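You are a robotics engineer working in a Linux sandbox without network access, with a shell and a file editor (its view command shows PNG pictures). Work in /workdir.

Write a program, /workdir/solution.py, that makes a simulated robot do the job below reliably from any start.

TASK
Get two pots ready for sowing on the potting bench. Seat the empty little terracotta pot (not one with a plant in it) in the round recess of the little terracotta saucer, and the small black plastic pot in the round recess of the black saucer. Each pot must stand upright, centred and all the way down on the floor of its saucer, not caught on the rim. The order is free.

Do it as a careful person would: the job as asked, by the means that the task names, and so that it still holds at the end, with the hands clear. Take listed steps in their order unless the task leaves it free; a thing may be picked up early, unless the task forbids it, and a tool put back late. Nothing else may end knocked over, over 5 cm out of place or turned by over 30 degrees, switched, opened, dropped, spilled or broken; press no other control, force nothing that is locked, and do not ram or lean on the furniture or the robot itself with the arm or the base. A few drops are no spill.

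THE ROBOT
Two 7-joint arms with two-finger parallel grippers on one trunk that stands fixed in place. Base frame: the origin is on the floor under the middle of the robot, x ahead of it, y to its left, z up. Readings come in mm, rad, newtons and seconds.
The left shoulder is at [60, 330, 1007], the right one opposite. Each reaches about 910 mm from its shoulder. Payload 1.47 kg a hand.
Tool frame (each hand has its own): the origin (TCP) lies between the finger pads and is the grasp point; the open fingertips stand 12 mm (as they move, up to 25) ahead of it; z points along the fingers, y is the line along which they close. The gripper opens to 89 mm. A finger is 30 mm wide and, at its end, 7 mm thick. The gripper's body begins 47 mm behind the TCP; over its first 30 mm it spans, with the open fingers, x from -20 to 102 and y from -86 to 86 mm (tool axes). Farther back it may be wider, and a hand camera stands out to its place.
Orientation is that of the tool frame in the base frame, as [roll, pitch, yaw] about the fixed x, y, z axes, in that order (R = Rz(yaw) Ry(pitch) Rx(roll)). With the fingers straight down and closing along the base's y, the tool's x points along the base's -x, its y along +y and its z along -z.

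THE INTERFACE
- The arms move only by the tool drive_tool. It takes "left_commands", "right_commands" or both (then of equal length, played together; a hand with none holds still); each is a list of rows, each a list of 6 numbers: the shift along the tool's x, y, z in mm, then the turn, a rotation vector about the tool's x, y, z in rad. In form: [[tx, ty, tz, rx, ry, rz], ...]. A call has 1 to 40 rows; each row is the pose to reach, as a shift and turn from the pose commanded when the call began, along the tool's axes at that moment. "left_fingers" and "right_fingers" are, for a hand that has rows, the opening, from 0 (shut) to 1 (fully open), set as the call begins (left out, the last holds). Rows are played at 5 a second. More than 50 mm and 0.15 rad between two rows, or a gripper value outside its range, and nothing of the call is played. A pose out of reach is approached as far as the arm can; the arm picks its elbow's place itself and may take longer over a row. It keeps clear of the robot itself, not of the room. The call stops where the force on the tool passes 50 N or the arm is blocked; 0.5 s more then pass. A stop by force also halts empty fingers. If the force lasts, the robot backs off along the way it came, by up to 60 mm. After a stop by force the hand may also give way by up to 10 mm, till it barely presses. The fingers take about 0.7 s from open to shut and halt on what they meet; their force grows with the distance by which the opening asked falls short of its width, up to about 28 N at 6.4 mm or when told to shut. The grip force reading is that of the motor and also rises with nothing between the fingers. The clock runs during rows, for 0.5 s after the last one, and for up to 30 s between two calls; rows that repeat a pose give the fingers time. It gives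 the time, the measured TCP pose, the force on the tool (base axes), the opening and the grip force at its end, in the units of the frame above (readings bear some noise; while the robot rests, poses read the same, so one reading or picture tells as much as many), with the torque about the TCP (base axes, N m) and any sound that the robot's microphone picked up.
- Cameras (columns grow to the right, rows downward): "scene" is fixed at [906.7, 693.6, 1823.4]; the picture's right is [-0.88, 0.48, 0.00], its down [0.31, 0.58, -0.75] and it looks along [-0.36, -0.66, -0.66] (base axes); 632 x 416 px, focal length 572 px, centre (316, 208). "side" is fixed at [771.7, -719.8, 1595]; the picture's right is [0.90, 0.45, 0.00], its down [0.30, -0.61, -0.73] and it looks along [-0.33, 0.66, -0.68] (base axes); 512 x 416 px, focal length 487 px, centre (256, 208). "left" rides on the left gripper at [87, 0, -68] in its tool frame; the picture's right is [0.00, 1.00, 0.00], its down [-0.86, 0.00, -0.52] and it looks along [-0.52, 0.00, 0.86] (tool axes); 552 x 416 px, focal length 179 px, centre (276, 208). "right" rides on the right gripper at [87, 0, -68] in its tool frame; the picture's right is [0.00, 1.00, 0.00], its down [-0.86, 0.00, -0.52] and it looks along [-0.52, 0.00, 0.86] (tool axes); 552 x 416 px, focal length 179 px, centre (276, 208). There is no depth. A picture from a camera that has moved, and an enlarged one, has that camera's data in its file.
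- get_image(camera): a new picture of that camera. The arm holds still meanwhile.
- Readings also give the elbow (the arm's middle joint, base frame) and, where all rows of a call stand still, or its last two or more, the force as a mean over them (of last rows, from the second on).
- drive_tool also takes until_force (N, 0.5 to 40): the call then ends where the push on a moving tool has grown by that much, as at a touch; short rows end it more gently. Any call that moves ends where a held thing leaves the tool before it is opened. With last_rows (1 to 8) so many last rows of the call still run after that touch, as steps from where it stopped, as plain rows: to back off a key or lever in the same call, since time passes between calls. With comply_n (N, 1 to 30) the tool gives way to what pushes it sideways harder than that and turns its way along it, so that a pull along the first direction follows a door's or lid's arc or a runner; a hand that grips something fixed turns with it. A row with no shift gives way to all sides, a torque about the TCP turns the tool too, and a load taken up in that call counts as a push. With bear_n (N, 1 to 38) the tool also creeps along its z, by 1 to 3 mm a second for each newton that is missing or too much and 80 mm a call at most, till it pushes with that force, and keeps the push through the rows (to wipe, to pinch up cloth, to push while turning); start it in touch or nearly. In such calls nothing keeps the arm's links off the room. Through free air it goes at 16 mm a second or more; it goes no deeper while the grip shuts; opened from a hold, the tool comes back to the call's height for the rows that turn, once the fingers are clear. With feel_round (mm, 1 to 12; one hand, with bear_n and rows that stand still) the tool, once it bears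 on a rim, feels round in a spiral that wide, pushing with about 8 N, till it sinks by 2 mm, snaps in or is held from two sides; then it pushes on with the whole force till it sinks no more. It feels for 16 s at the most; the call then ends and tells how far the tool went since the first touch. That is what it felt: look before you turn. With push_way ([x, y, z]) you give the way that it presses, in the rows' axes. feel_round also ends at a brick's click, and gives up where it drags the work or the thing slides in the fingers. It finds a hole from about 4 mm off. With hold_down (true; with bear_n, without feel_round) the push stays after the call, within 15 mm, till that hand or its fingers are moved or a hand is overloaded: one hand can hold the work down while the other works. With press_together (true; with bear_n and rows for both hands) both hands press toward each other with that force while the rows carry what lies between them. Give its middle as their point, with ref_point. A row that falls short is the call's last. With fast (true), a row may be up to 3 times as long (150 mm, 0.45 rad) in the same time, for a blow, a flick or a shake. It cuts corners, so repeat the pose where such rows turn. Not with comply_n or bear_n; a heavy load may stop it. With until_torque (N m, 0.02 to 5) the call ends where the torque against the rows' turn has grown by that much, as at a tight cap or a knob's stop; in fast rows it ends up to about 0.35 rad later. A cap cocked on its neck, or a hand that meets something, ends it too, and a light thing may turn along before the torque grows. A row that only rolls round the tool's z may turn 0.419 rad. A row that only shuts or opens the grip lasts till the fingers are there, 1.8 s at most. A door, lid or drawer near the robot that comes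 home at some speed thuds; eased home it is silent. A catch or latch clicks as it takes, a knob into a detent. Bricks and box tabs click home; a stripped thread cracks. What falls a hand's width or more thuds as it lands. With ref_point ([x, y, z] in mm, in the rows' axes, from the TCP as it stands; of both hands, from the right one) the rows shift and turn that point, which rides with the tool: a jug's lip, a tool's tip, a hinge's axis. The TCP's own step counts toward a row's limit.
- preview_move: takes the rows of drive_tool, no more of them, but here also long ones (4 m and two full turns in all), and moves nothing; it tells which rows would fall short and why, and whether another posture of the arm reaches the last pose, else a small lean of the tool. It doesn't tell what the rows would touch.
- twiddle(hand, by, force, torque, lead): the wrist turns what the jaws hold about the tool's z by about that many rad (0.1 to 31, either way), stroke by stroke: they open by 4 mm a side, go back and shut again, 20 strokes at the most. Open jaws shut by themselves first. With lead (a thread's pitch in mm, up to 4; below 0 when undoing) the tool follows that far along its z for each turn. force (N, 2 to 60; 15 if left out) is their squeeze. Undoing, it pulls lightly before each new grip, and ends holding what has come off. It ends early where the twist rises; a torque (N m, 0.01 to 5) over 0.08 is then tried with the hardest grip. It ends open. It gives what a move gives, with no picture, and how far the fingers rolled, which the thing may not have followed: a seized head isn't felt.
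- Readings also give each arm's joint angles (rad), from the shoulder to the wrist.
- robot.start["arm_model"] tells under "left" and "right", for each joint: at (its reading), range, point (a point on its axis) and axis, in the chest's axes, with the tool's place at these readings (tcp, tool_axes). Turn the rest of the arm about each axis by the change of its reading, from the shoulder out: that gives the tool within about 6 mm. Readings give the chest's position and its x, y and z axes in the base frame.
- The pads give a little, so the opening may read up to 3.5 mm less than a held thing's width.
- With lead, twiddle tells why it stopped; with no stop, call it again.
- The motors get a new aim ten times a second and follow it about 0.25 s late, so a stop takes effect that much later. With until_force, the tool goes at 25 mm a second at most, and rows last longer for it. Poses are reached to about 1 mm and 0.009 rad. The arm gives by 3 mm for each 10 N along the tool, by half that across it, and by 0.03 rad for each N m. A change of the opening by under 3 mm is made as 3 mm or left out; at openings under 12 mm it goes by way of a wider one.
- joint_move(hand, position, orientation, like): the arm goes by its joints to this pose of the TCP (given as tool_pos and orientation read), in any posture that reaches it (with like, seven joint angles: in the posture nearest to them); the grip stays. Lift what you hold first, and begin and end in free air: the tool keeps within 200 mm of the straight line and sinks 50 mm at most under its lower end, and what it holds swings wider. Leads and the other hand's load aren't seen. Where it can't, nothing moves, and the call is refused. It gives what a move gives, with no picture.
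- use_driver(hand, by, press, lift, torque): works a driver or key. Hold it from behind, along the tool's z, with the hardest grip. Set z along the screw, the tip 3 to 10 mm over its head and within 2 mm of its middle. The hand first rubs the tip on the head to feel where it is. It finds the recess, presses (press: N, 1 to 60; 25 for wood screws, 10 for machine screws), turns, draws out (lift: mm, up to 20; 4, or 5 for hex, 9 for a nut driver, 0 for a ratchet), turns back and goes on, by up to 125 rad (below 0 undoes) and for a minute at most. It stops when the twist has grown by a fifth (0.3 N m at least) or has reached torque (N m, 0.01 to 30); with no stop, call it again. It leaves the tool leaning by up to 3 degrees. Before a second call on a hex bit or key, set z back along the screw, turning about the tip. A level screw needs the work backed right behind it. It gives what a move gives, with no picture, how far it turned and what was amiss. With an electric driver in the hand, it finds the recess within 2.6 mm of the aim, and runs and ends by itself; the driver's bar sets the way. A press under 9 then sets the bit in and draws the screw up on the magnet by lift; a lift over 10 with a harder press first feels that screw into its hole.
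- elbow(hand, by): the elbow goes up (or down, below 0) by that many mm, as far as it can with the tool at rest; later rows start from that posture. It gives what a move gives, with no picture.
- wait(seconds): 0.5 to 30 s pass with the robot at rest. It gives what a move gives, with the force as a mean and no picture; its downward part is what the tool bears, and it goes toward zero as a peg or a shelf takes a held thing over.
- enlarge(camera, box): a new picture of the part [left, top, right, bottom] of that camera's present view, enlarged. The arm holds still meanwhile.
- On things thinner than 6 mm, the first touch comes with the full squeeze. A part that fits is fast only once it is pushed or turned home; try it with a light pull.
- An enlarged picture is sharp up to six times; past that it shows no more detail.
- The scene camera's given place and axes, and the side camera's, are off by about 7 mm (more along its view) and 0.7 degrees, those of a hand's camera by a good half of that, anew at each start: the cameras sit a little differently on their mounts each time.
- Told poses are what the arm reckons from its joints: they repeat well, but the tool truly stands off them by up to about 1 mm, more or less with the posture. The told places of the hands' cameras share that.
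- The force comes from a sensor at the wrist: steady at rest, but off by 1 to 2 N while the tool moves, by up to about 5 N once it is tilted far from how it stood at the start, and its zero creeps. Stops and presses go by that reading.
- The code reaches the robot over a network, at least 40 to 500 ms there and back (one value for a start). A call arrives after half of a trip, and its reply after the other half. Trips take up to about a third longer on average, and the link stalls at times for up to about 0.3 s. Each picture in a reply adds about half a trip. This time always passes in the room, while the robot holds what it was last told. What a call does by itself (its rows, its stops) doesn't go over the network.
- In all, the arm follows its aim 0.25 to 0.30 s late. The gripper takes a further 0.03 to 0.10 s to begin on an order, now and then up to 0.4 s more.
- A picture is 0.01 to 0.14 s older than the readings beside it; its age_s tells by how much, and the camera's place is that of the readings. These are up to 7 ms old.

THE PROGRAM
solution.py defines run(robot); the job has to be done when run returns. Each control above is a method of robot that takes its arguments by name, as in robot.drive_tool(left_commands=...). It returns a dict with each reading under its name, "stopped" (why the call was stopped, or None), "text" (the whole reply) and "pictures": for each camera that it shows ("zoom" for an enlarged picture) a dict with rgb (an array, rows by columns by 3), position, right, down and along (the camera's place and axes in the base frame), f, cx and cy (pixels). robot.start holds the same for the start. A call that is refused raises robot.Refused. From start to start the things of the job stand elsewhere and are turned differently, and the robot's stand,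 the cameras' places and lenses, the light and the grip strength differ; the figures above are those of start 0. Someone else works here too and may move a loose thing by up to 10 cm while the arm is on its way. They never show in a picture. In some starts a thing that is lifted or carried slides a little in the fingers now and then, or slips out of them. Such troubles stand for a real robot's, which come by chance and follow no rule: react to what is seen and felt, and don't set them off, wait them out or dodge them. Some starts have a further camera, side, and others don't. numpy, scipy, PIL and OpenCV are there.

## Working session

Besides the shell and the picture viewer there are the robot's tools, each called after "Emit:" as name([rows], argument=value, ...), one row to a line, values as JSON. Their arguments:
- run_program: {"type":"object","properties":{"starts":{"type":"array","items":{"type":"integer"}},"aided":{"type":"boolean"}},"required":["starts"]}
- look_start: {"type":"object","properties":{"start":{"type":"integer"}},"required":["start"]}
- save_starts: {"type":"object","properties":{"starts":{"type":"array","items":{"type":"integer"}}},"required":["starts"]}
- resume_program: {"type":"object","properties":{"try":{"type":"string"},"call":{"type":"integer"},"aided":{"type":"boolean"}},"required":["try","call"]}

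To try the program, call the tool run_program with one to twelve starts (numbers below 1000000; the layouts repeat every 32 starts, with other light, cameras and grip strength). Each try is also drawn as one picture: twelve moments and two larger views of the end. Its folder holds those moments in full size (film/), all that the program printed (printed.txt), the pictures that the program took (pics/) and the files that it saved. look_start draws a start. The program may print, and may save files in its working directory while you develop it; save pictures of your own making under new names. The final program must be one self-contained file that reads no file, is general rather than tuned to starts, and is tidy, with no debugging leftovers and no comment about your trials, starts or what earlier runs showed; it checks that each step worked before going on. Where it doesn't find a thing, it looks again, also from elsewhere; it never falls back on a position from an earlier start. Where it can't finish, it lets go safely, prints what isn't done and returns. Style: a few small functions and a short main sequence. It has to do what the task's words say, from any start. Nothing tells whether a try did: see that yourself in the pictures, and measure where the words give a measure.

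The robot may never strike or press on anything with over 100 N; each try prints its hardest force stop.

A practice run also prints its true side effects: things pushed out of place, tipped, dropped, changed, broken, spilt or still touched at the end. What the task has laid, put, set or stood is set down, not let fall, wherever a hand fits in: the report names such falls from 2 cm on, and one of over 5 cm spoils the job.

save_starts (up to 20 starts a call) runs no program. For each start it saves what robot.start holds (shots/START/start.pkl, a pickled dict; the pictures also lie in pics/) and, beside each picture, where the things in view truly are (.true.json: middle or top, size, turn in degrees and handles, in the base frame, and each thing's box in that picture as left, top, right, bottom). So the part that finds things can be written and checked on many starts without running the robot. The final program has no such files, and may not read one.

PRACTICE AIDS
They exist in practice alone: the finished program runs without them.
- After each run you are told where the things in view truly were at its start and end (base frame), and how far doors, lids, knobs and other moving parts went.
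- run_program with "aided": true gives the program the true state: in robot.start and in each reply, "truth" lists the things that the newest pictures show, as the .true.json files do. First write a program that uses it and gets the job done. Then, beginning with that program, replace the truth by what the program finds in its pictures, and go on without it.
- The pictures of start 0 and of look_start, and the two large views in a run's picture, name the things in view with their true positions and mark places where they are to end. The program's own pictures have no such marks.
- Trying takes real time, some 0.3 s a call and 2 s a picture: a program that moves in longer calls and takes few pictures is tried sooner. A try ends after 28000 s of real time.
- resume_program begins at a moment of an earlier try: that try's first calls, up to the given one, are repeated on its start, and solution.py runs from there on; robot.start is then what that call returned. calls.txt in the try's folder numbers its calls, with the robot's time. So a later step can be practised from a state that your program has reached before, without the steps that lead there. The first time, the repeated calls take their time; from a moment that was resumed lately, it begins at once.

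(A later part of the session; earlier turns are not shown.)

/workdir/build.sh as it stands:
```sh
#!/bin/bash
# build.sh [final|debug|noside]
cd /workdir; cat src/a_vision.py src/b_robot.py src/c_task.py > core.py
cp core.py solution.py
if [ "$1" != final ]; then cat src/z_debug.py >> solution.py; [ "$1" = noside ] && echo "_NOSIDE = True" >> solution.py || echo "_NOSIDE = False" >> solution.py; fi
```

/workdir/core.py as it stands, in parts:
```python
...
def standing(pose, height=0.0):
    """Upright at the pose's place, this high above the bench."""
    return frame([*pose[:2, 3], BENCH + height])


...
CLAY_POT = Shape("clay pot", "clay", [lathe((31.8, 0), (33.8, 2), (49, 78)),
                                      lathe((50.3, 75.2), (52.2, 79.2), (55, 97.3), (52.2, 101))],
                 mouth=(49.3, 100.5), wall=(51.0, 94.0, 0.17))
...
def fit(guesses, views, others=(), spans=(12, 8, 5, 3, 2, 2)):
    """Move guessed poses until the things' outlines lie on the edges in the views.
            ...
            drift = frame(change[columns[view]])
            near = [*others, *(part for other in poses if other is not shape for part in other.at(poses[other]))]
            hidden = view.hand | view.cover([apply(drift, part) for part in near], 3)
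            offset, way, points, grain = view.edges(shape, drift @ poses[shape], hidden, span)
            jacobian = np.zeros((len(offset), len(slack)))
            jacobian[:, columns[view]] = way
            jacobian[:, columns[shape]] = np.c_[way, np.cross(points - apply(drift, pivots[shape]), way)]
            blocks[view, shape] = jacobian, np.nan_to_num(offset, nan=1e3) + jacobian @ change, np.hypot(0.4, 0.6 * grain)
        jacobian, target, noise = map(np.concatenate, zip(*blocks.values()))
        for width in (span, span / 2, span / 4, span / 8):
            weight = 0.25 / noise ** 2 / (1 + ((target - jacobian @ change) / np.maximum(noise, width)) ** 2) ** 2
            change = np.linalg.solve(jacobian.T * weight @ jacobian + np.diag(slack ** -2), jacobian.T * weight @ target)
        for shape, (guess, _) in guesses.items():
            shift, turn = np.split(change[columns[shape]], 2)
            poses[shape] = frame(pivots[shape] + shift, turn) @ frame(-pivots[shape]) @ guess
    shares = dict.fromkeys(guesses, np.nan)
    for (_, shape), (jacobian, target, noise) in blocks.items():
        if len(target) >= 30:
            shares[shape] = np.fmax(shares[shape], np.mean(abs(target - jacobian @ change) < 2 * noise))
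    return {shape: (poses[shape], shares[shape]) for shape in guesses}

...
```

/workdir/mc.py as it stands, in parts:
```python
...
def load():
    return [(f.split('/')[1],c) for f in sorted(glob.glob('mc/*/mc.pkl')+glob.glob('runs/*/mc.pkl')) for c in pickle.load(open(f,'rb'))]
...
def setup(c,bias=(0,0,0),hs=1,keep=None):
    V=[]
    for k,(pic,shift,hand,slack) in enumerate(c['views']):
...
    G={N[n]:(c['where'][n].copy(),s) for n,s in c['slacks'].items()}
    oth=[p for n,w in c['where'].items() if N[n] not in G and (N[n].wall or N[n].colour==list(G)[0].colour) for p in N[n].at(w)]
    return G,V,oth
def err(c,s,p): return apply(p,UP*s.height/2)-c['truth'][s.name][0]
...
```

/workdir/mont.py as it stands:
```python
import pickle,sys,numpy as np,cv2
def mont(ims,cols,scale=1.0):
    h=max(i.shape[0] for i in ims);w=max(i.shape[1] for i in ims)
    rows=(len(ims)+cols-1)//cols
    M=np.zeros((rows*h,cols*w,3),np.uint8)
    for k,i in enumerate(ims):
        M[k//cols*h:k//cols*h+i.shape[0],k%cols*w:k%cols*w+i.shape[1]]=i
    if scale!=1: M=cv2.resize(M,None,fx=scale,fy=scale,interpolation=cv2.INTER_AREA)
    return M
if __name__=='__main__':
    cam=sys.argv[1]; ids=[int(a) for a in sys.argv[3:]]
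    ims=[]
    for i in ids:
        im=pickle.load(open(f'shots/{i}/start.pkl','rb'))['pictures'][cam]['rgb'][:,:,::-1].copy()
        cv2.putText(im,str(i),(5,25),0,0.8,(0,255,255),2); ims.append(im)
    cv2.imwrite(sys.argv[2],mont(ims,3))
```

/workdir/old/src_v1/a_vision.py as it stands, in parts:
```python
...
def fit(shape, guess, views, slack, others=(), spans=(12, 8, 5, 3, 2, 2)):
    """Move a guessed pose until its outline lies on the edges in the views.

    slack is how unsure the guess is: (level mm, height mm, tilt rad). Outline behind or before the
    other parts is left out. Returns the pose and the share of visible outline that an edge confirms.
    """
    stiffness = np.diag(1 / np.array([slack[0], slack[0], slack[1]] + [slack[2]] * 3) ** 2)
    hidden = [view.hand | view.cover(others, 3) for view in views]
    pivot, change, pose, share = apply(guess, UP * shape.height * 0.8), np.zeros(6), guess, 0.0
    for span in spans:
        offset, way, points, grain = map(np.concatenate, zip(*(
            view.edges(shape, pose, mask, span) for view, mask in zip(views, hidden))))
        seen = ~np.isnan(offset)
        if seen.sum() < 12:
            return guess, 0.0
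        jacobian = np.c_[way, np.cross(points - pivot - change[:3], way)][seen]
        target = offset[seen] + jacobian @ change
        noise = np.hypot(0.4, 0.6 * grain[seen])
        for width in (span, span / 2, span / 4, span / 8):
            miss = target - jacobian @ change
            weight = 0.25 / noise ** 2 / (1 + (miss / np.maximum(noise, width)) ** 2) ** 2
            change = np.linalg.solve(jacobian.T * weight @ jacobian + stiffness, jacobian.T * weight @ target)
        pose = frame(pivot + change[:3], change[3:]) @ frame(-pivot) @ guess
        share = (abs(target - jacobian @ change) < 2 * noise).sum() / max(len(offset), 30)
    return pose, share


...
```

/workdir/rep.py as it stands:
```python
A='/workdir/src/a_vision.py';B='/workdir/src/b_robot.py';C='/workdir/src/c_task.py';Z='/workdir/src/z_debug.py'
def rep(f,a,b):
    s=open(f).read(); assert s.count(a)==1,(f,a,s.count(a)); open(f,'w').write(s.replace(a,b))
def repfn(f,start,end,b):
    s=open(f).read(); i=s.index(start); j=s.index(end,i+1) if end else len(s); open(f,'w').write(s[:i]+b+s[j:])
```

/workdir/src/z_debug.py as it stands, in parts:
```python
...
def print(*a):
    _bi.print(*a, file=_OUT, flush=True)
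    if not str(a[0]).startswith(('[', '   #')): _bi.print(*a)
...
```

```bash
cd /workdir && cut -c1-230 runs/011_start419/dbg.txt | sed -n 1,50p; cat ev.py ov.py pr.sh
```

```text
[0] locate clay pot near [550  84] -> [545.2  68.3 879.8] tilt 0.0 ERR [-0.8 -0.7  0.3] truetilt 0 [0.98, 0.78, 0.86]
[0] locate black pot near [772 -36] -> [758.5 -46.1 880. ] tilt 0.0 ERR [-4.4 -1.1  0. ] truetilt 0 [0.94, 0.92, 0.97]
[0] locate clay saucer near [ 670 -306] -> [ 668.5 -312.8  880. ] tilt 0.0 ERR [-3.5  1.2 -0. ] truetilt 0 [0.93, 1.0, 1.0]
[0] locate black saucer near [ 580 -108] -> [ 573.6 -121.5  879.9] tilt 0.0 ERR [-0.4  0.5 -0.1] truetilt 0 [1.0, 0.97, 1.0]
[0] make_plan clay pot right direct True cost 0.4 posture [501.1  -1.7] pitch 0
[5] locate clay pot near [545  68] -> [546.   70.2 880.1] tilt 0.0 ERR [0.  1.2 0.6] truetilt 0 [0.95, 0.9]
[5] locate black pot near [758 -46] -> [764.2 -44.1 879.9] tilt 0.0 ERR [ 1.2  0.8 -0.1] truetilt 0 [0.94, 0.97]
[5] locate clay saucer near [ 668 -312] -> [ 668.4 -310.1  880. ] tilt 0.0 ERR [-3.6  3.9  0. ] truetilt 0 [0.93, 0.99]
[5] locate black saucer near [ 573 -121] -> [ 572.9 -121.1  879.9] tilt 0.1 ERR [-1.1  0.9 -0.1] truetilt 0 [1.0, 0.99]
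[5] is_seated clay pot False off [-122.4  380.2   -5.9]
[7] measure clay pot [545.7  70.1 879.9] tilt 0.1 ERR [-0.2  1.   0.4] truetilt 0 0.92
[9] measure clay pot [545.9  69.8 879.8] tilt 0.1 ERR [-0.1  0.7  0.3] truetilt 0 0.89
   #11 28.4 right n4 [510.2, 32.8, 974.3] F[-0.1, 0.6, 1.0] op12.1  
[14] measure clay pot [543.7  67.7 914.7] tilt 1.4 ERR [-0.1  1.1  0.2] truetilt 2 0.99
[14] inspect True rim in tool [-0.9 50.7  3.1]
[17] measure clay pot [ 676.8 -312.1  909.1] tilt 1.7 ERR [ 7.3 -2.5 -5.4] truetilt 1 0.77 | clay saucer [ 673.2 -312.8  880. ] tilt 0.0 ERR [1.2 1.2 0. ] truetilt 0 0.86
[17] inspect True rim in tool [-2.7 55.1  9.1]
[20] measure clay pot [ 674.5 -313.4  895.6] tilt 0.4 ERR [ 7.2 -2.3 -4.9] truetilt 2 0.81 | clay saucer [ 673.2 -313.1  880. ] tilt 0.0 ERR [ 1.2  0.9 -0. ] truetilt 0 0.94
[20] inspect True rim in tool [-3.2 55.8  9.2]
   #22 47.0 right n15 [618.8, -296.2, 983.1] F[-0.1, 0.0, -1.9] op11.7 stopped in row 11 (right hand): the force on the tool changed by as much as was asked; the commanded pose now  
[26] measure clay pot [ 665.5 -310.9  886. ] tilt 0.2 ERR [ 1.6 -1.1  0.5] truetilt 0 1.00 | clay saucer [ 668.  -306.9  880. ] tilt 0.0 ERR [-4.   7.1  0. ] truetilt 0 0.77
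[26] is_seated clay pot False off [-2.5 -4.  -0. ]
[26] make_plan clay pot right direct True cost -0.6 posture [488.   -1.2] pitch 0
[29] locate clay pot near [ 665 -310] -> [ 664.6 -309.7  885.8] tilt 0.1 ERR [0.6 0.2 0.3] truetilt 0 [0.82, 0.97]
[29] locate black pot near [764 -44] -> [767.9 -34.8 880.1] tilt 0.1 ERR [ 4.9 10.2  0.1] truetilt 0 [0.93, nan]
[29] locate clay saucer near [ 667 -306] -> [ 673.2 -312.5  880. ] tilt 0.0 ERR [1.2 1.5 0. ] truetilt 0 [0.99, 0.78]
[29] locate black saucer near [ 572 -121] -> [ 575.6 -120.9  880. ] tilt 0.0 ERR [ 1.6  1.1 -0. ] truetilt 0 [1.0, 1.0]
[30] measure clay pot [ 664.8 -309.8  886. ] tilt 0.2 ERR [0.8 0.  0.5] truetilt 0 0.99 | clay saucer [ 673.2 -312.9  880. ] tilt 0.0 ERR [1.2 1.1 0. ] truetilt 0 0.99
[30] is_seated clay pot False off [-8.5  3.1  0. ]
[32] measure clay pot [ 664.1 -309.4  885.7] tilt 0.2 ERR [0.2 0.4 0.2] truetilt 0 0.99
[34] measure clay pot [ 664.2 -309.7  885.7] tilt 0.1 ERR [0.2 0.3 0.2] truetilt 0 0.92
   #36 66.9 right n4 [614.5, -297.2, 980.2] F[-0.2, 0.0, 0.4] op12.1  
[39] measure clay pot [ 662.1 -307.7  914.4] tilt 1.4 ERR [ 1.   1.5 -0.1] truetilt 2 0.97
[39] inspect True rim in tool [ 0.2 51.   3.1]
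[42] measure clay pot [ 673.6 -312.8  915.9] tilt 0.3 ERR [ 1.5  0.9 -0.6] truetilt 0 0.96 | clay saucer [ 672.3 -312.4  880. ] tilt 0.0 ERR [1.3 1.5 0. ] truetilt 0 1.00
[42] inspect True rim in tool [ 0.1 51.5  3.7]
[45] measure clay pot [ 673.  -311.8  894.8] tilt 0.3 ERR [ 0.8  1.  -0.7] truetilt 1 0.99 | clay saucer [ 672.2 -312.8  880. ] tilt 0.0 ERR [1.2 1.2 0. ] truetilt 0 1.00
[45] inspect True rim in tool [ 0.4 51.4  3.7]
   #47 80.8 right n15 [622.4, -301.2, 981.0] F[-0.2, 0.1, -1.3] op11.7 stopped in row 8 (right hand): the force on the tool changed by as much as was asked; the commanded pose now l 
[51] measure clay pot [ 671. -314.  886.] tilt 0.2 ERR [1.  0.8 0.5] truetilt 0 1.00 | clay saucer [ 672.4 -312.8  880. ] tilt 0.0 ERR [ 1.4  1.2 -0. ] truetilt 0 1.00
[51] is_seated clay pot True off [-1.4 -1.2  0. ]
[51] make_plan black pot right direct True cost 3.9 posture [619.2  -0.9] pitch -14
[54] locate black pot near [767 -34] -> [764.1 -44.8 880.3] tilt 0.0 ERR [1.1 0.2 0.3] truetilt 0 [0.94, 0.84]
[54] locate clay pot near [ 670 -314] -> [ 667. -322.  886.] tilt 0.0 ERR [-2.9 -7.   0.5] truetilt 0 [0.9, nan]
[54] locate clay saucer near [ 672 -312] -> [ 671.8 -311.8  880. ] tilt 0.0 ERR [0.8 2.2 0. ] truetilt 0 [0.97, 0.89]
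[54] locate black saucer near [ 575 -120] -> [ 570.7 -121.4  880.1] tilt 0.1 ERR [-3.3  0.6  0.1] truetilt 0 [1.0, nan]
[54] is_seated black pot False off [193.4  76.7  -3.7]
[56] measure black pot [764.1 -44.6 880.5] tilt 0.1 ERR [1.  0.4 0.5] truetilt 0 0.86
[58] measure black pot [764.2 -44.7 880.1] tilt 0.1 ERR [1.2 0.3 0.1] truetilt 0 0.85
   #60 102.2 right n4 [720.3, -22.0, 969.1] F[-0.2, 0.3, 0.2] op10.1  
from mc import *
import collections
C=[x for x in load() if len(x[1]['slacks'])==2 and x[0]>='009']
def scene(p): return p['rgb'].shape[1]==632
def job(a):
    k,keep=a; run,c=C[k]
    G,V,oth=setup(c,keep=keep)
    pot,sau=list(G); held=G[pot][1][2]>.01
    G[sau]=(standing(G[sau][0]),G[sau][1])
    r=fit(G,V,oth); a,b=err(c,pot,r[pot][0]),err(c,sau,r[sau][0])
    return np.r_[a-b,held,r[pot][1],r[sau][1],pot is CLAY_POT,np.degrees(tilt_of(r[pot][0]))-c['truth'][pot.name][1]]
if __name__=='__main__':
  with Pool(2) as P:
    for name,ks,keep in (('both',[k for k in range(len(C)) if len(C[k][1]['views'])>2 and C[k][0][:3]!='010'],None),('scene',list(range(len(C))),scene)):
        R=np.array(P.map(job,[(k,keep) for k in ks])); d=norm(R[:,:2],axis=1); h=R[:,3]>0; cl=R[:,6]>0
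        print(name,len(ks),' '.join(f"{n} rms {np.sqrt(np.mean(d[m]**2)):.2f} max {d[m].max():.1f} sh {np.nanmean(R[m,4]):.3f} {np.nanmean(R[m,5]):.3f} tilt {np.sqrt(np.mean(R[m,7]**2)):.1f} |" for n,m in(('heldC',h&cl),('heldB',h&~cl),('seatC',~h&cl),('seatB',~h&~cl))))
        if len(sys.argv)>1:
            cnt=collections.Counter()
            for k,r in zip(ks,R):
                if norm(r[:2])>2.8 or min(r[4:6])<.75:
                    cnt[C[k][0]]+=1
                    if cnt[C[k][0]]<4: print('   ',C[k][0],C[k][1]['n'],r.round(2).tolist())
            print(dict(cnt))
from mc import *
ims=[]
for a in sys.argv[1:]:
    run,ns=a.split(':')
    for c in pickle.load(open(f'runs/{run}/mc.pkl','rb')):
        if c['n'] in eval('['+ns+']'):
            G,V,oth=setup(c)
            for s in G:
                if not s.wall: G[s]=(standing(G[s][0]),G[s][1])
            r=fit(G,V,oth); print(run,c['n'],[(err(c,s,r[s][0]),round(float(r[s][1]),2)) for s in G]); ims+=draw(G,V,oth,r,440)
cv2.imwrite('v/a.png',mont(ims,4))
#!/bin/bash
# compact log
grep -v " locate \| inspect " runs/$1/dbg.txt | sed 's/: the force on the tool changed.*//; s/truetilt/tt/g; s/  */ /g' | cut -c1-190 | sed -n "${2:-1,200}p"
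```

```bash
cd /workdir && cat mc.py && cat > ev2.py <<'E'
from mc import *
import core
C=[x for x in load() if len(x[1]['slacks'])==2 and x[0]>='009']
def scene(p): return p['rgb'].shape[1]==632
VAR={'base':(12,8,5,3,2,2),'s20':(20,12,8,5,3,2,2),'s24':(24,16,12,8,5,3,2,2),'s16':(16,16,12,8,5,3,2,2)}
def job(a):
    k,keep,var,pert=a; run,c=C[k]
    G,V,oth=setup(c,keep=keep)
    rng=np.random.default_rng(k)
    for v in V[1:]:
        d=rng.normal(size=2); d*=pert/norm(d); v.eye=v.eye+np.r_[d,0]
    pot,sau=list(G); held=G[pot][1][2]>.01
    G[sau]=(standing(G[sau][0]),G[sau][1])
    r=fit(G,V,oth,VAR[var]); a,b=err(c,pot,r[pot][0]),err(c,sau,r[sau][0])
    return np.r_[a-b,held,r[pot][1],r[sau][1],pot is CLAY_POT]
if __name__=='__main__':
  with Pool(2) as P:
   for pert in (0,8):
    for var in VAR:
      for name,ks,keep in (('both',[k for k in range(len(C)) if len(C[k][1]['views'])>2 and C[k][0][:3]!='010'],None),('scene',list(range(0,len(C),2)),scene)):
        R=np.array(P.map(job,[(k,keep,var,pert) for k in ks])); d=norm(R[:,:2],axis=1)
        print(pert,var,name,len(ks),f"rms {np.sqrt(np.mean(d**2)):.2f} med {np.median(d):.2f} max {d.max():.1f} n>3 {(d>3).sum()}",flush=True)
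E
time python ev2.py
```

```text
from core import *
import core,pickle,glob,sys
from multiprocessing import Pool
np.set_printoptions(precision=1,suppress=True,linewidth=200)
N={s.name:s for s in THINGS}
def load():
    return [(f.split('/')[1],c) for f in sorted(glob.glob('mc/*/mc.pkl')+glob.glob('runs/*/mc.pkl')) for c in pickle.load(open(f,'rb'))]
def tool_of(pic):
    A=np.array([pic['right'],pic['down'],pic['along']]); M=np.array([[0,1,0],[-.857,0,-.515],[-.515,0,.857]]); return A.T@M
def setup(c,bias=(0,0,0),hs=1,keep=None):
    V=[]
    for k,(pic,shift,hand,slack) in enumerate(c['views']):
        if slack==1: V.append(View(pic,shift+tool_of(pic)@bias,hand))
        elif keep is None or keep(pic): V.append(View(pic,shift,hand))
    G={N[n]:(c['where'][n].copy(),s) for n,s in c['slacks'].items()}
    oth=[p for n,w in c['where'].items() if N[n] not in G and (N[n].wall or N[n].colour==list(G)[0].colour) for p in N[n].at(w)]
    return G,V,oth
def err(c,s,p): return apply(p,UP*s.height/2)-c['truth'][s.name][0]
from mont import mont
def draw(G,V,oth,r,size=520):
    """overlay; view drifts are refitted with the things fixed"""
    ims=[]
    for v in V:
        P={s:r[s][0] for s in G}; d=np.zeros(3); v.slack=ASKEW*norm(v.eye-list(P.values())[0][:3,3])
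        for span in (12,8,5,3,2,2):
            J=[];O=[]
            for s in G:
                near=oth+[p for o in G if o is not s for p in o.at(P[o])]
                off,way,pts,gr=v.edges(s,frame(d)@P[s],v.hand|v.cover([p+d for p in near],3),span); ok=~np.isnan(off); J.append(way[ok]);O.append(off[ok])
            J=np.concatenate(J);O=np.concatenate(O); w=1/(1+(O/max(span/4,.7))**2)**2
            d=d+np.linalg.solve(J.T*w@J+np.eye(3)/v.slack**2*2,J.T*w@O-d/v.slack**2*2)
        b=v.project(np.concatenate([p+d for s in G for p in s.at(P[s])])); b=np.clip(b,0,v.hand.shape[::-1]); c=(b.min(0)+b.max(0))/2; z=size/((b.max(0)-b.min(0)).max()+24)
        M=np.array([[z,0,size/2-z*c[0]],[0,z,size/2-z*c[1]]]); rgb=v.rgb[:,:,::-1].copy(); rgb[v.hand,0]=np.minimum(rgb[v.hand,0].astype(int)+50,255); im=cv2.warpAffine(rgb,M,(size,size),flags=cv2.INTER_CUBIC)
        f=lambda x:tuple(np.round((M@np.r_[x,1])*8).astype(int))
        for s in G:
            near=oth+[p for o in G if o is not s for p in o.at(P[o])]
            off,way,pts,gr=v.edges(s,frame(d)@P[s],v.hand|v.cover([p+d for p in near],3),2)
            for p,pe,o,g in zip(v.project(pts),v.project(pts+np.nan_to_num(off)[:,None]*way),off,gr):
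                if np.isnan(o): cv2.circle(im,f(p),10,(0,0,255),-1,16,3)
                else: cv2.circle(im,f(pe),10,(0,255,0) if abs(o)<2*np.hypot(.4,.6*g) else (255,0,0),-1,16,3)
        cv2.putText(im,str(d),(5,20),0,.6,(255,255,0),2); ims.append(im)
    return ims
_vi=View.__init__
def _v(s,p,*a,**k): _vi(s,p,*a,**k); s.rgb=p['rgb']
View.__init__=_v
0 base both 131 rms 1.17 med 0.68 max 9.8 n>3 1
0 base scene 209 rms 1.56 med 0.79 max 9.9 n>3 4
0 s20 both 131 rms 1.47 med 0.69 max 14.1 n>3 1
0 s20 scene 209 rms 1.72 med 0.76 max 14.1 n>3 3
0 s24 both 131 rms 1.47 med 0.67 max 14.1 n>3 1
0 s24 scene 209 rms 1.72 med 0.76 max 14.1 n>3 3
0 s16 both 131 rms 1.47 med 0.67 max 14.1 n>3 1
0 s16 scene 209 rms 1.72 med 0.79 max 14.1 n>3 3
8 base both 131 rms 0.92 med 0.64 max 5.5 n>3 1
8 base scene 209 rms 1.70 med 0.85 max 12.6 n>3 8
8 s20 both 131 rms 0.79 med 0.64 max 1.9 n>3 0
8 s20 scene 209 rms 1.42 med 0.80 max 12.6 n>3 2
8 s24 both 131 rms 0.80 med 0.67 max 1.9 n>3 0
8 s24 scene 209 rms 1.43 med 0.80 max 12.6 n>3 4
8 s16 both 131 rms 0.80 med 0.67 max 1.9 n>3 0
8 s16 scene 209 rms 1.42 med 0.79 max 12.6 n>3 4
real	4m3.032s
user	7m45.273s
sys	0m6.465s
```

```bash
cd /workdir && cat > t419.py <<'E'
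from mc import *
cs=[c for c in pickle.load(open('runs/011_start419/mc.pkl','rb')) if len(c['slacks'])==2]
for c in cs[:5]:
    G,V,oth=setup(c); pot,sau=list(G); G[sau]=(standing(G[sau][0]),G[sau][1])
    print(c['n'],'shift',[x[1] for x in c['views']],'guess err',[err(c,s,G[s][0]) for s in G])
    for vs in (V[:1],V[1:],V):
      for sp in ((12,8,5,3,2,2),(20,12,8,5,3,2,2)):
        r=fit(G,vs,oth,sp); print('   ',len(vs),sp[0],[(err(c,s,r[s][0]),round(float(r[s][1]),2)) for s in G])
E
python t419.py
```

```text
17 shift [array([ 1.4, -1.8, -2.2]), array([  4.2, -36.1,   0. ])] guess err [array([ 0.9,  0.5, -0.3]), array([-3.6,  3.9,  0. ])]
    1 12 [(array([ 1.7,  0.2, -0.9]), 0.85), (array([ 1.5,  1.4, -0. ]), 0.86)]
    1 20 [(array([ 1.7,  0.2, -0.9]), 0.86), (array([ 1.5,  1.4, -0. ]), 0.86)]
    1 12 [(array([  7. , -21.5,  11.8]), 1.0), (array([-3.4, -6.2, -0. ]), 0.85)]
    1 20 [(array([  6.7, -21.9,  12.2]), 1.0), (array([  1.7, -14.7,   0. ]), 0.85)]
    2 12 [(array([ 7.3, -2.5, -5.4]), 0.77), (array([1.2, 1.2, 0. ]), 0.86)]
    2 20 [(array([ 1.7,  0.5, -0.7]), 0.97), (array([ 1.5,  0.9, -0. ]), 1.0)]
20 shift [array([ 1.3, -1.9, -2.3]), array([  4.2, -36.1,   0. ])] guess err [array([ 6.5, -1.6, -5. ]), array([1.2, 1.2, 0. ])]
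    1 12 [(array([ 6.4, -2.1, -4.2]), 0.81), (array([ 1.3,  1.1, -0.1]), 0.96)]
    1 20 [(array([ 6.3, -2.1, -4.1]), 0.82), (array([ 1.3,  1.1, -0.1]), 0.96)]
    1 12 [(array([  6.4, -20.5,  12.2]), 0.99), (array([-3.3, -6.1, -0. ]), 0.87)]
    1 20 [(array([  6.1, -20.9,  12.6]), 0.99), (array([  1.8, -14.7,   0. ]), 0.85)]
    2 12 [(array([ 7.2, -2.3, -4.9]), 0.81), (array([ 1.2,  0.9, -0. ]), 0.94)]
    2 20 [(array([ 1.3,  1.2, -0.1]), 1.0), (array([ 1.5,  0.6, -0. ]), 1.0)]
26 shift [array([ 1.3, -1.9, -2.3]), array([  4.2, -36.1,   0. ])] guess err [array([ 8.6, -3.2,  0.5]), array([1.2, 0.9, 0. ])]
    1 12 [(array([ 1.2, -0.2,  0.3]), 0.83), (array([ 1.3,  1.2, -0. ]), 0.8)]
    1 20 [(array([ 1.2, -0.2,  0.3]), 0.83), (array([ 1.3,  1.2, -0. ]), 0.8)]
    1 12 [(array([ -0.4, -11.5,   0.5]), 0.65), (array([-3.5, -6.2, -0. ]), 0.85)]
    1 20 [(array([ -0.9, -11.7,   0.5]), 0.61), (array([  1.9, -14.7,   0. ]), 0.9)]
    2 12 [(array([ 1.6, -1.1,  0.5]), 1.0), (array([-4. ,  7.1,  0. ]), 0.77)]
    2 20 [(array([ 1.5, -0.9,  0.6]), 1.0), (array([ 1.8,  0.3, -0.1]), 1.0)]
30 shift [array([ 0.6, -1.6, -2.4]), array([  4.6, -21.1,  -0.1])] guess err [array([0.6, 0.3, 0.5]), array([1.2, 1.5, 0. ])]
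    1 12 [(array([0.6, 0.2, 0.3]), 0.97), (array([1.2, 1.5, 0. ]), 0.78)]
    1 20 [(array([0.6, 0.2, 0.3]), 0.97), (array([1.2, 1.5, 0. ]), 0.78)]
    1 12 [(array([ 1.6, -0.3,  0.5]), 0.74), (array([2.3, 0.2, 0. ]), 0.9)]
    1 20 [(array([ 1.6, -0.3,  0.5]), 0.74), (array([2.3, 0.2, 0. ]), 0.9)]
    2 12 [(array([0.8, 0. , 0.5]), 0.99), (array([1.2, 1.1, 0. ]), 0.99)]
    2 20 [(array([0.8, 0. , 0.5]), 0.99), (array([1.2, 1.1, 0. ]), 0.99)]
42 shift [array([ 0.7, -1.7, -2.3]), array([  4.6, -21.1,  -0.1])] guess err [array([ 1. ,  1.2, -0.2]), array([2.2, 1.1, 0. ])]
    1 12 [(array([ 1.3,  0.6, -0.5]), 0.84), (array([ 1.2,  1.7, -0. ]), 0.89)]
    1 20 [(array([ 1.3,  0.6, -0.5]), 0.84), (array([ 1.2,  1.7, -0. ]), 0.89)]
    1 12 [(array([ 7.5, -7.1, 12.3]), 0.99), (array([2.6, 0.3, 0. ]), 0.86)]
    1 20 [(array([ 7.5, -7.1, 12.4]), 1.0), (array([2.6, 0.3, 0. ]), 0.86)]
    2 12 [(array([ 1.5,  0.9, -0.6]), 0.96), (array([1.3, 1.5, 0. ]), 1.0)]
    2 20 [(array([ 1.6,  0.8, -0.6]), 0.97), (array([1.3, 1.5, 0. ]), 1.0)]
```

```bash
cd /workdir && cat > ev3.py <<'E'
from ev2 import *
if __name__=='__main__':
  with Pool(2) as P:
      for name,ks,keep in (('both',[k for k in range(len(C)) if len(C[k][1]['views'])>2 and C[k][0][:3]!='010'],None),('scene',list(range(len(C))),scene)):
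        R=np.array(P.map(job,[(k,keep,'s20',0) for k in ks])); d=norm(R[:,:2],axis=1)
        for k,r in zip(ks,R):
            if norm(r[:2])>2.8: print(name,C[k][0],C[k][1]['n'],r.round(2).tolist())
E
python ev3.py
```

```text
both 011_start419 93 [7.37, -12.03, -0.02, 0.0, 0.88, 0.54, 0.0]
scene 009_start15 73 [2.91, -12.64, -0.21, 0.0, 0.97, 0.59, 0.0]
scene 010_start16 70 [-1.11, -3.0, 0.62, 0.0, 1.0, 0.7, 1.0]
scene 010_start16 84 [-1.04, -2.61, 0.76, 0.0, 1.0, 0.72, 1.0]
scene 011_start2002 59 [1.62, 3.0, -1.93, 1.0, 0.91, 1.0, 0.0]
scene 011_start419 93 [7.37, -12.03, -0.02, 0.0, 0.88, 0.54, 0.0]
```

```bash
cd /workdir && cut -c1-230 runs/011_start419/dbg.txt | sed -n 50,100p | grep -v locate; sed -i 's/r=fit(G,V,oth); print/r=fit(G,V,oth,(20,12,8,5,3,2,2)); print/' ov.py; python ov.py 011_start419:93 009_start15:73 010_start16:70
```

```text
   #60 102.2 right n4 [720.3, -22.0, 969.1] F[-0.2, 0.3, 0.2] op10.1  
[63] measure black pot [769.3 -43.6 919. ] tilt 2.1 ERR [1.  0.6 0.9] truetilt 3 0.82
[63] inspect True rim in tool [ 4.5 50.7 -1.2]
[66] measure black pot [ 572.7 -122.9  916.8] tilt 2.8 ERR [-0.4  2.  -0.3] truetilt 4 0.91 | black saucer [ 574.2 -121.6  880.1] tilt 0.0 ERR [0.2 0.4 0.1] truetilt 0 1.00
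[66] inspect True rim in tool [ 4.8 48.9 -1.4]
[69] measure black pot [ 576.1 -122.6  892.7] tilt 1.2 ERR [ 0.1  1.8 -0.3] truetilt 1 0.87 | black saucer [ 574.1 -121.3  880.1] tilt 0.0 ERR [0.1 0.7 0.1] truetilt 0 1.00
[69] inspect True rim in tool [ 5.6 48.6 -1.5]
   #71 118.4 right n15 [529.8, -140.3, 973.7] F[0.4, 0.6, 0.4] op9.8 stopped in row 9 (right hand): the force on the tool changed by as much as was asked; the commanded pose now l 
[75] measure black pot [ 574.4 -121.6  884.1] tilt 0.1 ERR [0.4 0.4 0.1] truetilt 0 0.74 | black saucer [ 574.6 -121.7  880. ] tilt 0.0 ERR [ 0.6  0.3 -0. ] truetilt 0 0.83
[75] is_seated black pot True off [-0.3  0.2  0.1]
[82] measure clay pot [ 671.1 -320.6  886.1] tilt 0.2 ERR [ 1.1 -5.7  0.6] truetilt 0 0.99 | clay saucer [ 667.6 -311.   880. ] tilt 0.0 ERR [-3.4  3.   0. ] truetilt 0 0.75
[82] is_seated clay pot False off [ 3.5 -9.5  0.1]
[83] measure black pot [ 574.9 -125.8  884. ] tilt 0.1 ERR [ 1.  -3.8 -0. ] truetilt 0 0.87 | black saucer [ 575.3 -126.1  880.1] tilt 0.0 ERR [ 1.3 -4.1  0.1] truetilt 0 0.65
[83] is_seated black pot True off [-0.4  0.4 -0. ]
[83] make_plan clay pot right direct True cost 0.4 posture [485.4  -1.5] pitch 0
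[87] measure clay pot [ 671.  -314.   886.1] tilt 0.2 ERR [1.1 0.9 0.6] truetilt 0 1.00 | clay saucer [ 672.5 -312.7  880. ] tilt 0.0 ERR [ 1.5  1.3 -0. ] truetilt 0 1.00
[87] is_seated clay pot True off [-1.4 -1.2  0.1]
[92] measure clay pot [ 672.  -317.8  886.1] tilt 0.2 ERR [ 2.1 -2.9  0.6] truetilt 0 0.99 | clay saucer [ 673.4 -316.5  880. ] tilt 0.0 ERR [ 2.4 -2.5 -0. ] truetilt 0 1.00
[92] is_seated clay pot True off [-1.4 -1.3  0.1]
[93] measure black pot [ 576.1 -121.   883.9] tilt 0.1 ERR [ 2.1  1.  -0.1] truetilt 0 0.88 | black saucer [ 576.5 -121.4  880.1] tilt 0.0 ERR [2.5 0.6 0.1] truetilt 0 0.69
[93] is_seated black pot True off [-0.4  0.4 -0.1]
The clay pot is seated in the clay saucer.
The black pot is seated in the black saucer.
011_start419 93 [(array([ 2.5, -1.4, -0. ]), 0.88), (array([-4.9, 10.7,  0. ]), 0.54)]
009_start15 73 [(array([ 0.4, -1.6,  0. ]), 0.97), (array([ 0.5, -2.5, -0.2]), 1.0)]
010_start16 70 [(array([1.9, 2.2, 0.6]), 1.0), (array([ 3. ,  5.2, -0.1]), 0.7)]
```

View /workdir/v/a.png

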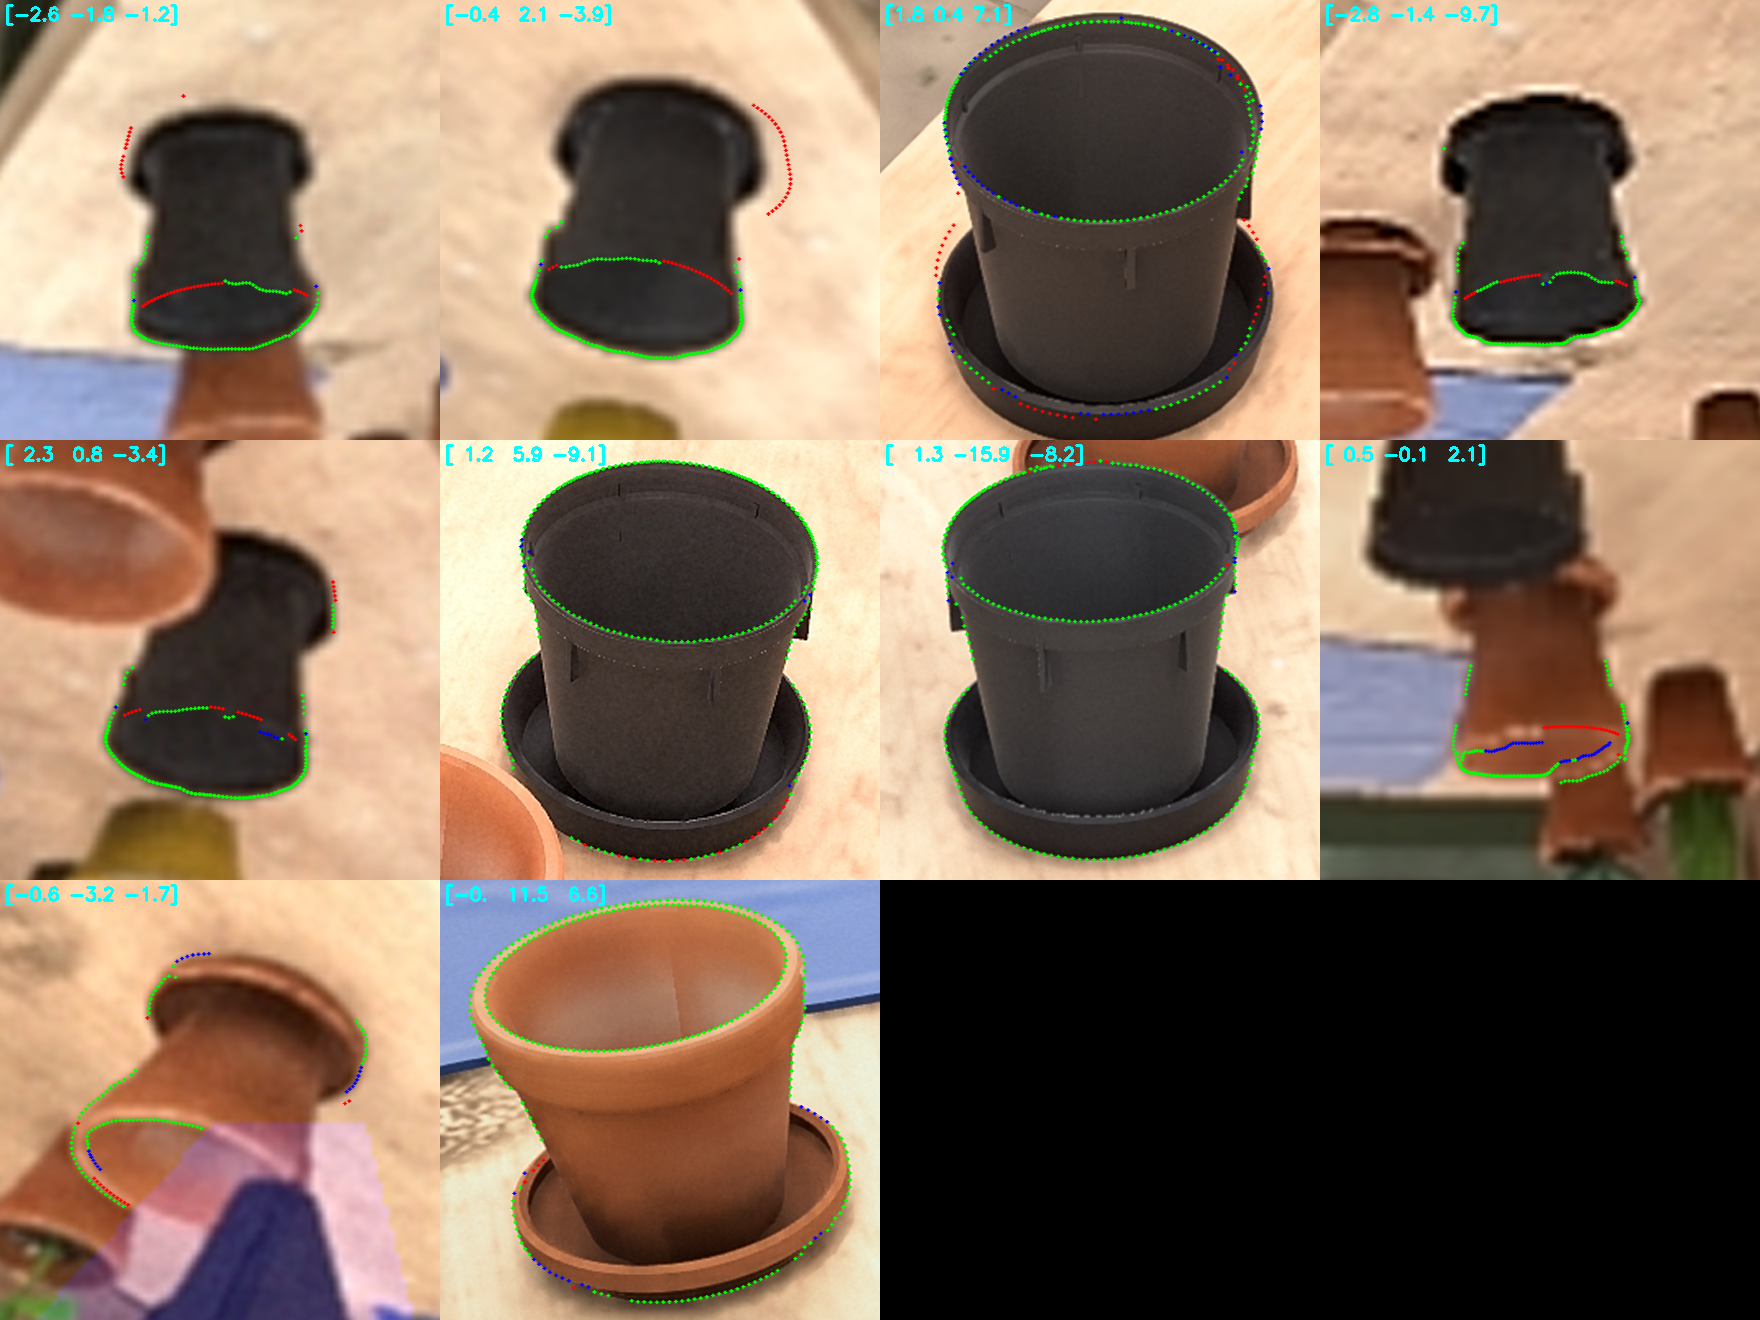

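```bash
cd /workdir && cp -r src src_bak1 && python - <<'E'
from rep import *
rep(A,'''            change = np.linalg.solve(jacobian.T * weight @ jacobian + np.diag(slack ** -2), jacobian.T * weight @ target)
''','''            change = np.linalg.solve(jacobian.T * weight @ jacobian + stiffness, jacobian.T * weight @ target)
''')
rep(A,'''        jacobian, target, noise = map(np.concatenate, zip(*blocks.values()))
''','''        jacobian, target, noise = map(np.concatenate, zip(*blocks.values()))
        stiffness = np.diag(slack ** -2 + 1e9 * (span > 12) * (np.arange(len(slack)) < 6 * len(guesses)))
''')
E
./build.sh noside; sed -i "s/^VAR=.*/VAR={'s20':(20,12,8,5,3,2,2),'s24':(24,16,12,8,5,3,2,2)}/" ev2.py; time python ev2.py
```

```text
0 s20 both 131 rms 1.17 med 0.66 max 9.8 n>3 1
0 s20 scene 209 rms 1.32 med 0.78 max 9.8 n>3 2
0 s24 both 131 rms 1.17 med 0.66 max 9.8 n>3 1
0 s24 scene 209 rms 1.29 med 0.78 max 9.8 n>3 1
8 s20 both 131 rms 1.17 med 0.68 max 9.8 n>3 1
8 s20 scene 209 rms 1.33 med 0.80 max 9.8 n>3 2
8 s24 both 131 rms 0.80 med 0.67 max 1.9 n>3 0
8 s24 scene 209 rms 1.16 med 0.81 max 3.4 n>3 2
real	2m17.512s
user	4m18.107s
sys	0m5.814s
```

```bash
cd /workdir && python - <<'E'
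import pickle,glob,numpy as np
np.set_printoptions(precision=2,suppress=True,linewidth=200)
first=True
for f in sorted(glob.glob('runs/0[01][0-9]_*/log.pkl')):
    if f.split('/')[1]<'009': continue
    L=pickle.load(open(f,'rb')); am=L[0][2]['arm_model']
    if first: print({s:np.array(am[s]['range']).tolist() for s in am}); first=False
    out=[]
    for s in ('left','right'):
        R=np.array(am[s]['range']); J=np.array([r[s+'_joint angles'] for _,_,r in L if s+'_joint angles' in r])
        m=np.minimum(J-R[:,0],R[:,1]-J).min(0)
        out+= [f"{s[0]}{j+1}:{m[j]:.2f}" for j in range(7) if m[j]<0.35]
    print(f.split('/')[1],out)
E
```

```text
{'left': [[-3.05433, 3.05433], [-2.02458, 2.05949], [-3.05433, 3.05433], [-0.05236, 3.15905], [-3.05433, 3.05433], [-1.65806, 3.10669], [-3.05433, 3.05433]], 'right': [[-3.05433, 3.05433], [-2.02458, 2.05949], [-3.05433, 3.05433], [-0.05236, 3.15905], [-3.05433, 3.05433], [-1.65806, 3.10669], [-3.05433, 3.05433]]}
009_start1 []
009_start10 []
009_start11 []
009_start12 []
009_start13 []
009_start14 []
009_start15 []
009_start19 []
009_start3 []
009_start5 []
009_start6 []
009_start9 []
010_start12 []
010_start13 []
010_start16 []
010_start17 []
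010_start18 []
010_start20 []
010_start21 []
010_start34 []
010_start36 []
010_start39 ['r1:0.00']
010_start40 ['r1:0.07', 'r3:0.25']
010_start51 []
011_start100 []
011_start1001 []
011_start104 []
011_start200 []
011_start2002 []
011_start301 []
011_start3013 []
011_start36 []
011_start40 ['r3:0.35']
011_start419 []
011_start5003 ['r1:-0.01']
011_start51 []
```

```bash
cd /workdir && python - <<'E'
import pickle,glob,numpy as np
np.set_printoptions(precision=2,suppress=True,linewidth=200)
for run in ('010_start39','010_start40','011_start5003'):
    L=pickle.load(open(f'runs/{run}/log.pkl','rb')); print(run)
    for i,(n,k,r) in enumerate(L):
        if n=='start' or 'right_commands' in k:
            if i<45: print(i,len(k.get('right_commands',[])),np.array(r['right_tool_pos']).astype(int),np.array(r['right_joint angles']),np.array(r['right_elbow']).astype(int),int(r['right_opening']))
E
```

```text
010_start39
0 0 [ 354 -167 1152] [ 1.21 -0.52 -0.48  1.92 -0.23  1.68 -2.38] [  46 -435 1285] 88
2 20 [ 648  133 1033] [ 0.95  0.7  -0.56  1.12  0.68  0.98 -1.03] [ 212 -164 1202] 88
5 8 [ 669  162 1014] [ 0.87  0.87 -0.52  0.88  0.69  1.02 -0.96] [ 243 -152 1160] 44
7 7 [671 162 975] [ 0.9   0.88 -0.5   0.98  0.7   0.92 -1.  ] [ 239 -147 1158] 44
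9 4 [670 162 974] [ 0.91  0.87 -0.5   1.01  0.7   0.9  -1.  ] [ 236 -145 1161] 44
10 4 [670 162 974] [ 0.91  0.87 -0.5   1.    0.7   0.9  -1.  ] [ 236 -145 1161] 13
11 7 [ 669  162 1009] [ 0.89  0.85 -0.5   0.93  0.67  0.98 -0.96] [ 238 -151 1164] 13
14 37 [ 704 -329 1010] [ 2.18 -0.58 -2.06  1.62 -0.17  0.86 -1.02] [ 202 -452 1237] 13
17 4 [ 701 -339 1010] [ 2.15 -0.58 -2.05  1.63 -0.16  0.86 -1.04] [ 198 -456 1237] 13
20 6 [ 701 -339  988] [ 2.17 -0.59 -2.08  1.67 -0.15  0.82 -1.06] [ 201 -457 1236] 13
23 4 [ 701 -340  984] [ 2.18 -0.59 -2.09  1.67 -0.16  0.81 -1.05] [ 202 -457 1235] 13
24 15 [ 701 -339  979] [ 2.18 -0.6  -2.09  1.67 -0.17  0.8  -1.05] [ 203 -458 1234] 13
25 4 [ 701 -339  979] [ 2.18 -0.6  -2.09  1.67 -0.17  0.8  -1.05] [ 203 -458 1234] 44
26 8 [ 678 -364 1041] [ 2.02 -0.51 -1.97  1.64 -0.1   0.94 -1.1 ] [ 173 -454 1252] 44
29 12 [ 611 -172 1038] [ 2.48 -0.45 -1.96  1.58 -0.46  1.27 -1.26] [ 204 -380 1262] 88
32 7 [ 617 -172 1008] [ 2.51 -0.48 -2.    1.62 -0.5   1.22 -1.15] [ 212 -383 1257] 44
34 7 [ 616 -171  968] [ 2.52 -0.5  -2.04  1.71 -0.52  1.11 -1.13] [ 217 -386 1253] 44
36 4 [ 616 -172  969] [ 2.51 -0.49 -2.04  1.72 -0.53  1.1  -1.12] [ 215 -385 1255] 44
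37 4 [ 616 -172  970] [ 2.51 -0.48 -2.03  1.72 -0.53  1.1  -1.13] [ 215 -385 1255] 9
38 7 [ 616 -172 1005] [ 2.5  -0.47 -2.    1.64 -0.5   1.2  -1.15] [ 210 -382 1259] 8
41 10 [ 657  -43 1006] [ 2.98 -0.77 -2.11  1.19 -0.69  1.35 -1.23] [ 287 -321 1198] 8
44 6 [658 -43 984] [ 2.98 -0.79 -2.12  1.22 -0.72  1.33 -1.21] [ 292 -322 1193] 8
010_start40
0 0 [ 333 -204 1132] [ 1.19 -0.68 -0.47  2.07 -0.29  1.69 -2.37] [  26 -475 1265] 88
2 23 [ 696   24 1034] [ 0.89  0.6  -0.6   1.31  0.62  0.87 -0.93] [ 209 -193 1224] 88
5 7 [ 714   52 1013] [ 0.8   0.73 -0.53  1.12  0.66  0.93 -0.99] [ 239 -182 1193] 44
7 8 [715  51 973] [ 0.83  0.76 -0.53  1.21  0.72  0.84 -1.05] [ 237 -176 1188] 44
9 4 [715  51 973] [ 0.82  0.76 -0.53  1.2   0.72  0.85 -1.05] [ 238 -176 1189] 44
10 4 [715  51 973] [ 0.82  0.76 -0.53  1.2   0.72  0.85 -1.04] [ 238 -176 1189] 12
11 7 [ 715   51 1010] [ 0.81  0.74 -0.54  1.12  0.68  0.93 -0.99] [ 239 -182 1193] 12
14 27 [ 477 -363 1010] [ 0.69 -0.56 -0.87  2.38  0.05  0.89 -1.33] [ -10 -440 1274] 11
17 6 [ 481 -360  994] [ 0.71 -0.5  -0.87  2.38  0.04  0.88 -1.32] [   3 -432 1281] 11
20 4 [ 481 -359  991] [ 0.71 -0.48 -0.87  2.37  0.04  0.88 -1.32] [   6 -429 1281] 11
21 15 [ 482 -360  985] [ 0.72 -0.48 -0.89  2.39  0.05  0.86 -1.34] [   7 -430 1282] 11
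22 4 [ 482 -360  985] [ 0.72 -0.48 -0.89  2.39  0.05  0.86 -1.34] [   7 -430 1282] 43
23 8 [ 464 -384 1048] [ 0.63 -0.57 -0.81  2.27 -0.01  1.07 -1.29] [ -21 -436 1273] 43
26 22 [ 748 -319 1021] [ 0.6   0.44 -0.59  1.63 -0.4   0.63  1.22] [ 212 -260 1253] 88
29 6 [ 751 -350 1022] [ 0.59  0.55 -0.63  1.46 -0.35  0.84  1.38] [ 234 -250 1235] 88
32 8 [ 778 -386 1009] [ 0.48  0.65 -0.61  1.36 -0.3   0.81  1.31] [ 261 -259 1213] 44
34 7 [ 778 -387  969] [ 0.49  0.69 -0.61  1.42 -0.3   0.73  1.37] [ 267 -254 1205] 44
36 4 [ 778 -387  970] [ 0.49  0.69 -0.61  1.42 -0.3   0.73  1.37] [ 267 -253 1206] 44
37 4 [ 777 -386  970] [ 0.49  0.68 -0.61  1.42 -0.3   0.73  1.37] [ 267 -253 1206] 9
38 7 [ 777 -386 1005] [ 0.48  0.65 -0.61  1.37 -0.29  0.8   1.33] [ 261 -259 1215] 9
41 15 [ 816 -147 1003] [ 0.51  0.69 -0.31  1.28 -0.31  0.56  0.84] [ 264 -235 1201] 9
44 4 [ 817 -154 1008] [ 0.5   0.7  -0.31  1.24 -0.31  0.62  0.8 ] [ 266 -235 1199] 9
011_start5003
0 0 [ 442 -239 1097] [ 1.69 -0.74 -0.97  1.92 -0.59  1.68 -2.35] [ 123 -500 1242] 88
2 16 [ 636 -204 1037] [ 2.47 -0.56 -1.94  1.48 -0.56  1.34 -1.29] [ 225 -398 1245] 88
5 7 [ 652 -199 1009] [ 2.53 -0.61 -1.99  1.48 -0.6   1.29 -1.3 ] [ 239 -397 1233] 44
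7 8 [ 653 -199  967] [ 2.52 -0.65 -2.01  1.56 -0.65  1.2  -1.27] [ 245 -406 1226] 44
9 4 [ 653 -199  967] [ 2.52 -0.65 -2.01  1.56 -0.65  1.2  -1.27] [ 245 -406 1226] 44
10 4 [ 653 -198  967] [ 2.51 -0.65 -2.    1.56 -0.65  1.19 -1.26] [ 245 -406 1226] 10
11 7 [ 653 -199 1004] [ 2.53 -0.62 -2.    1.49 -0.6   1.27 -1.3 ] [ 241 -398 1232] 10
14 10 [ 647  -60 1004] [ 2.93 -0.74 -2.08  1.25 -0.69  1.37 -1.09] [ 281 -331 1206] 10
17 6 [648 -61 981] [ 2.93 -0.76 -2.09  1.28 -0.72  1.35 -1.07] [ 286 -331 1200] 10
20 4 [647 -61 978] [ 2.91 -0.76 -2.08  1.31 -0.71  1.32 -1.07] [ 284 -336 1202] 10
21 15 [647 -61 971] [ 2.91 -0.75 -2.11  1.33 -0.7   1.29 -1.07] [ 284 -335 1203] 10
22 4 [647 -61 971] [ 2.91 -0.75 -2.11  1.33 -0.7   1.29 -1.07] [ 284 -335 1203] 44
23 8 [ 638  -63 1041] [ 2.93 -0.7  -2.06  1.19 -0.67  1.45 -1.1 ] [ 274 -327 1214] 44
26 10 [ 561   54 1077] [ 3.06 -0.93 -1.58  1.12 -1.05  1.69 -1.1 ] [ 298 -297 1182] 88
27 40 [ 312 -497 1206] [ 0.69 -0.94 -0.67  1.83 -0.38  1.86  2.03] [ -81 -490 1213] 88
28 2 [ 310 -499 1206] [ 0.68 -0.93 -0.67  1.83 -0.38  1.85  2.05] [ -84 -487 1214] 88
33 23 [ 527   99 1040] [ 1.21  0.5  -0.67  1.3   0.35  1.28  1.35] [ 152 -175 1244] 88
36 7 [ 538  113 1013] [ 1.17  0.56 -0.63  1.28  0.37  1.23  1.24] [ 163 -164 1231] 44
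38 8 [537 113 973] [ 1.18  0.57 -0.61  1.38  0.39  1.13  1.22] [ 162 -162 1230] 44
40 4 [537 113 973] [ 1.18  0.57 -0.61  1.39  0.38  1.12  1.22] [ 161 -162 1231] 44
41 4 [537 113 974] [ 1.19  0.56 -0.61  1.39  0.38  1.11  1.22] [ 161 -162 1231] 11
42 7 [ 538  112 1009] [ 1.16  0.56 -0.61  1.29  0.36  1.22  1.24] [ 164 -165 1231] 11
```

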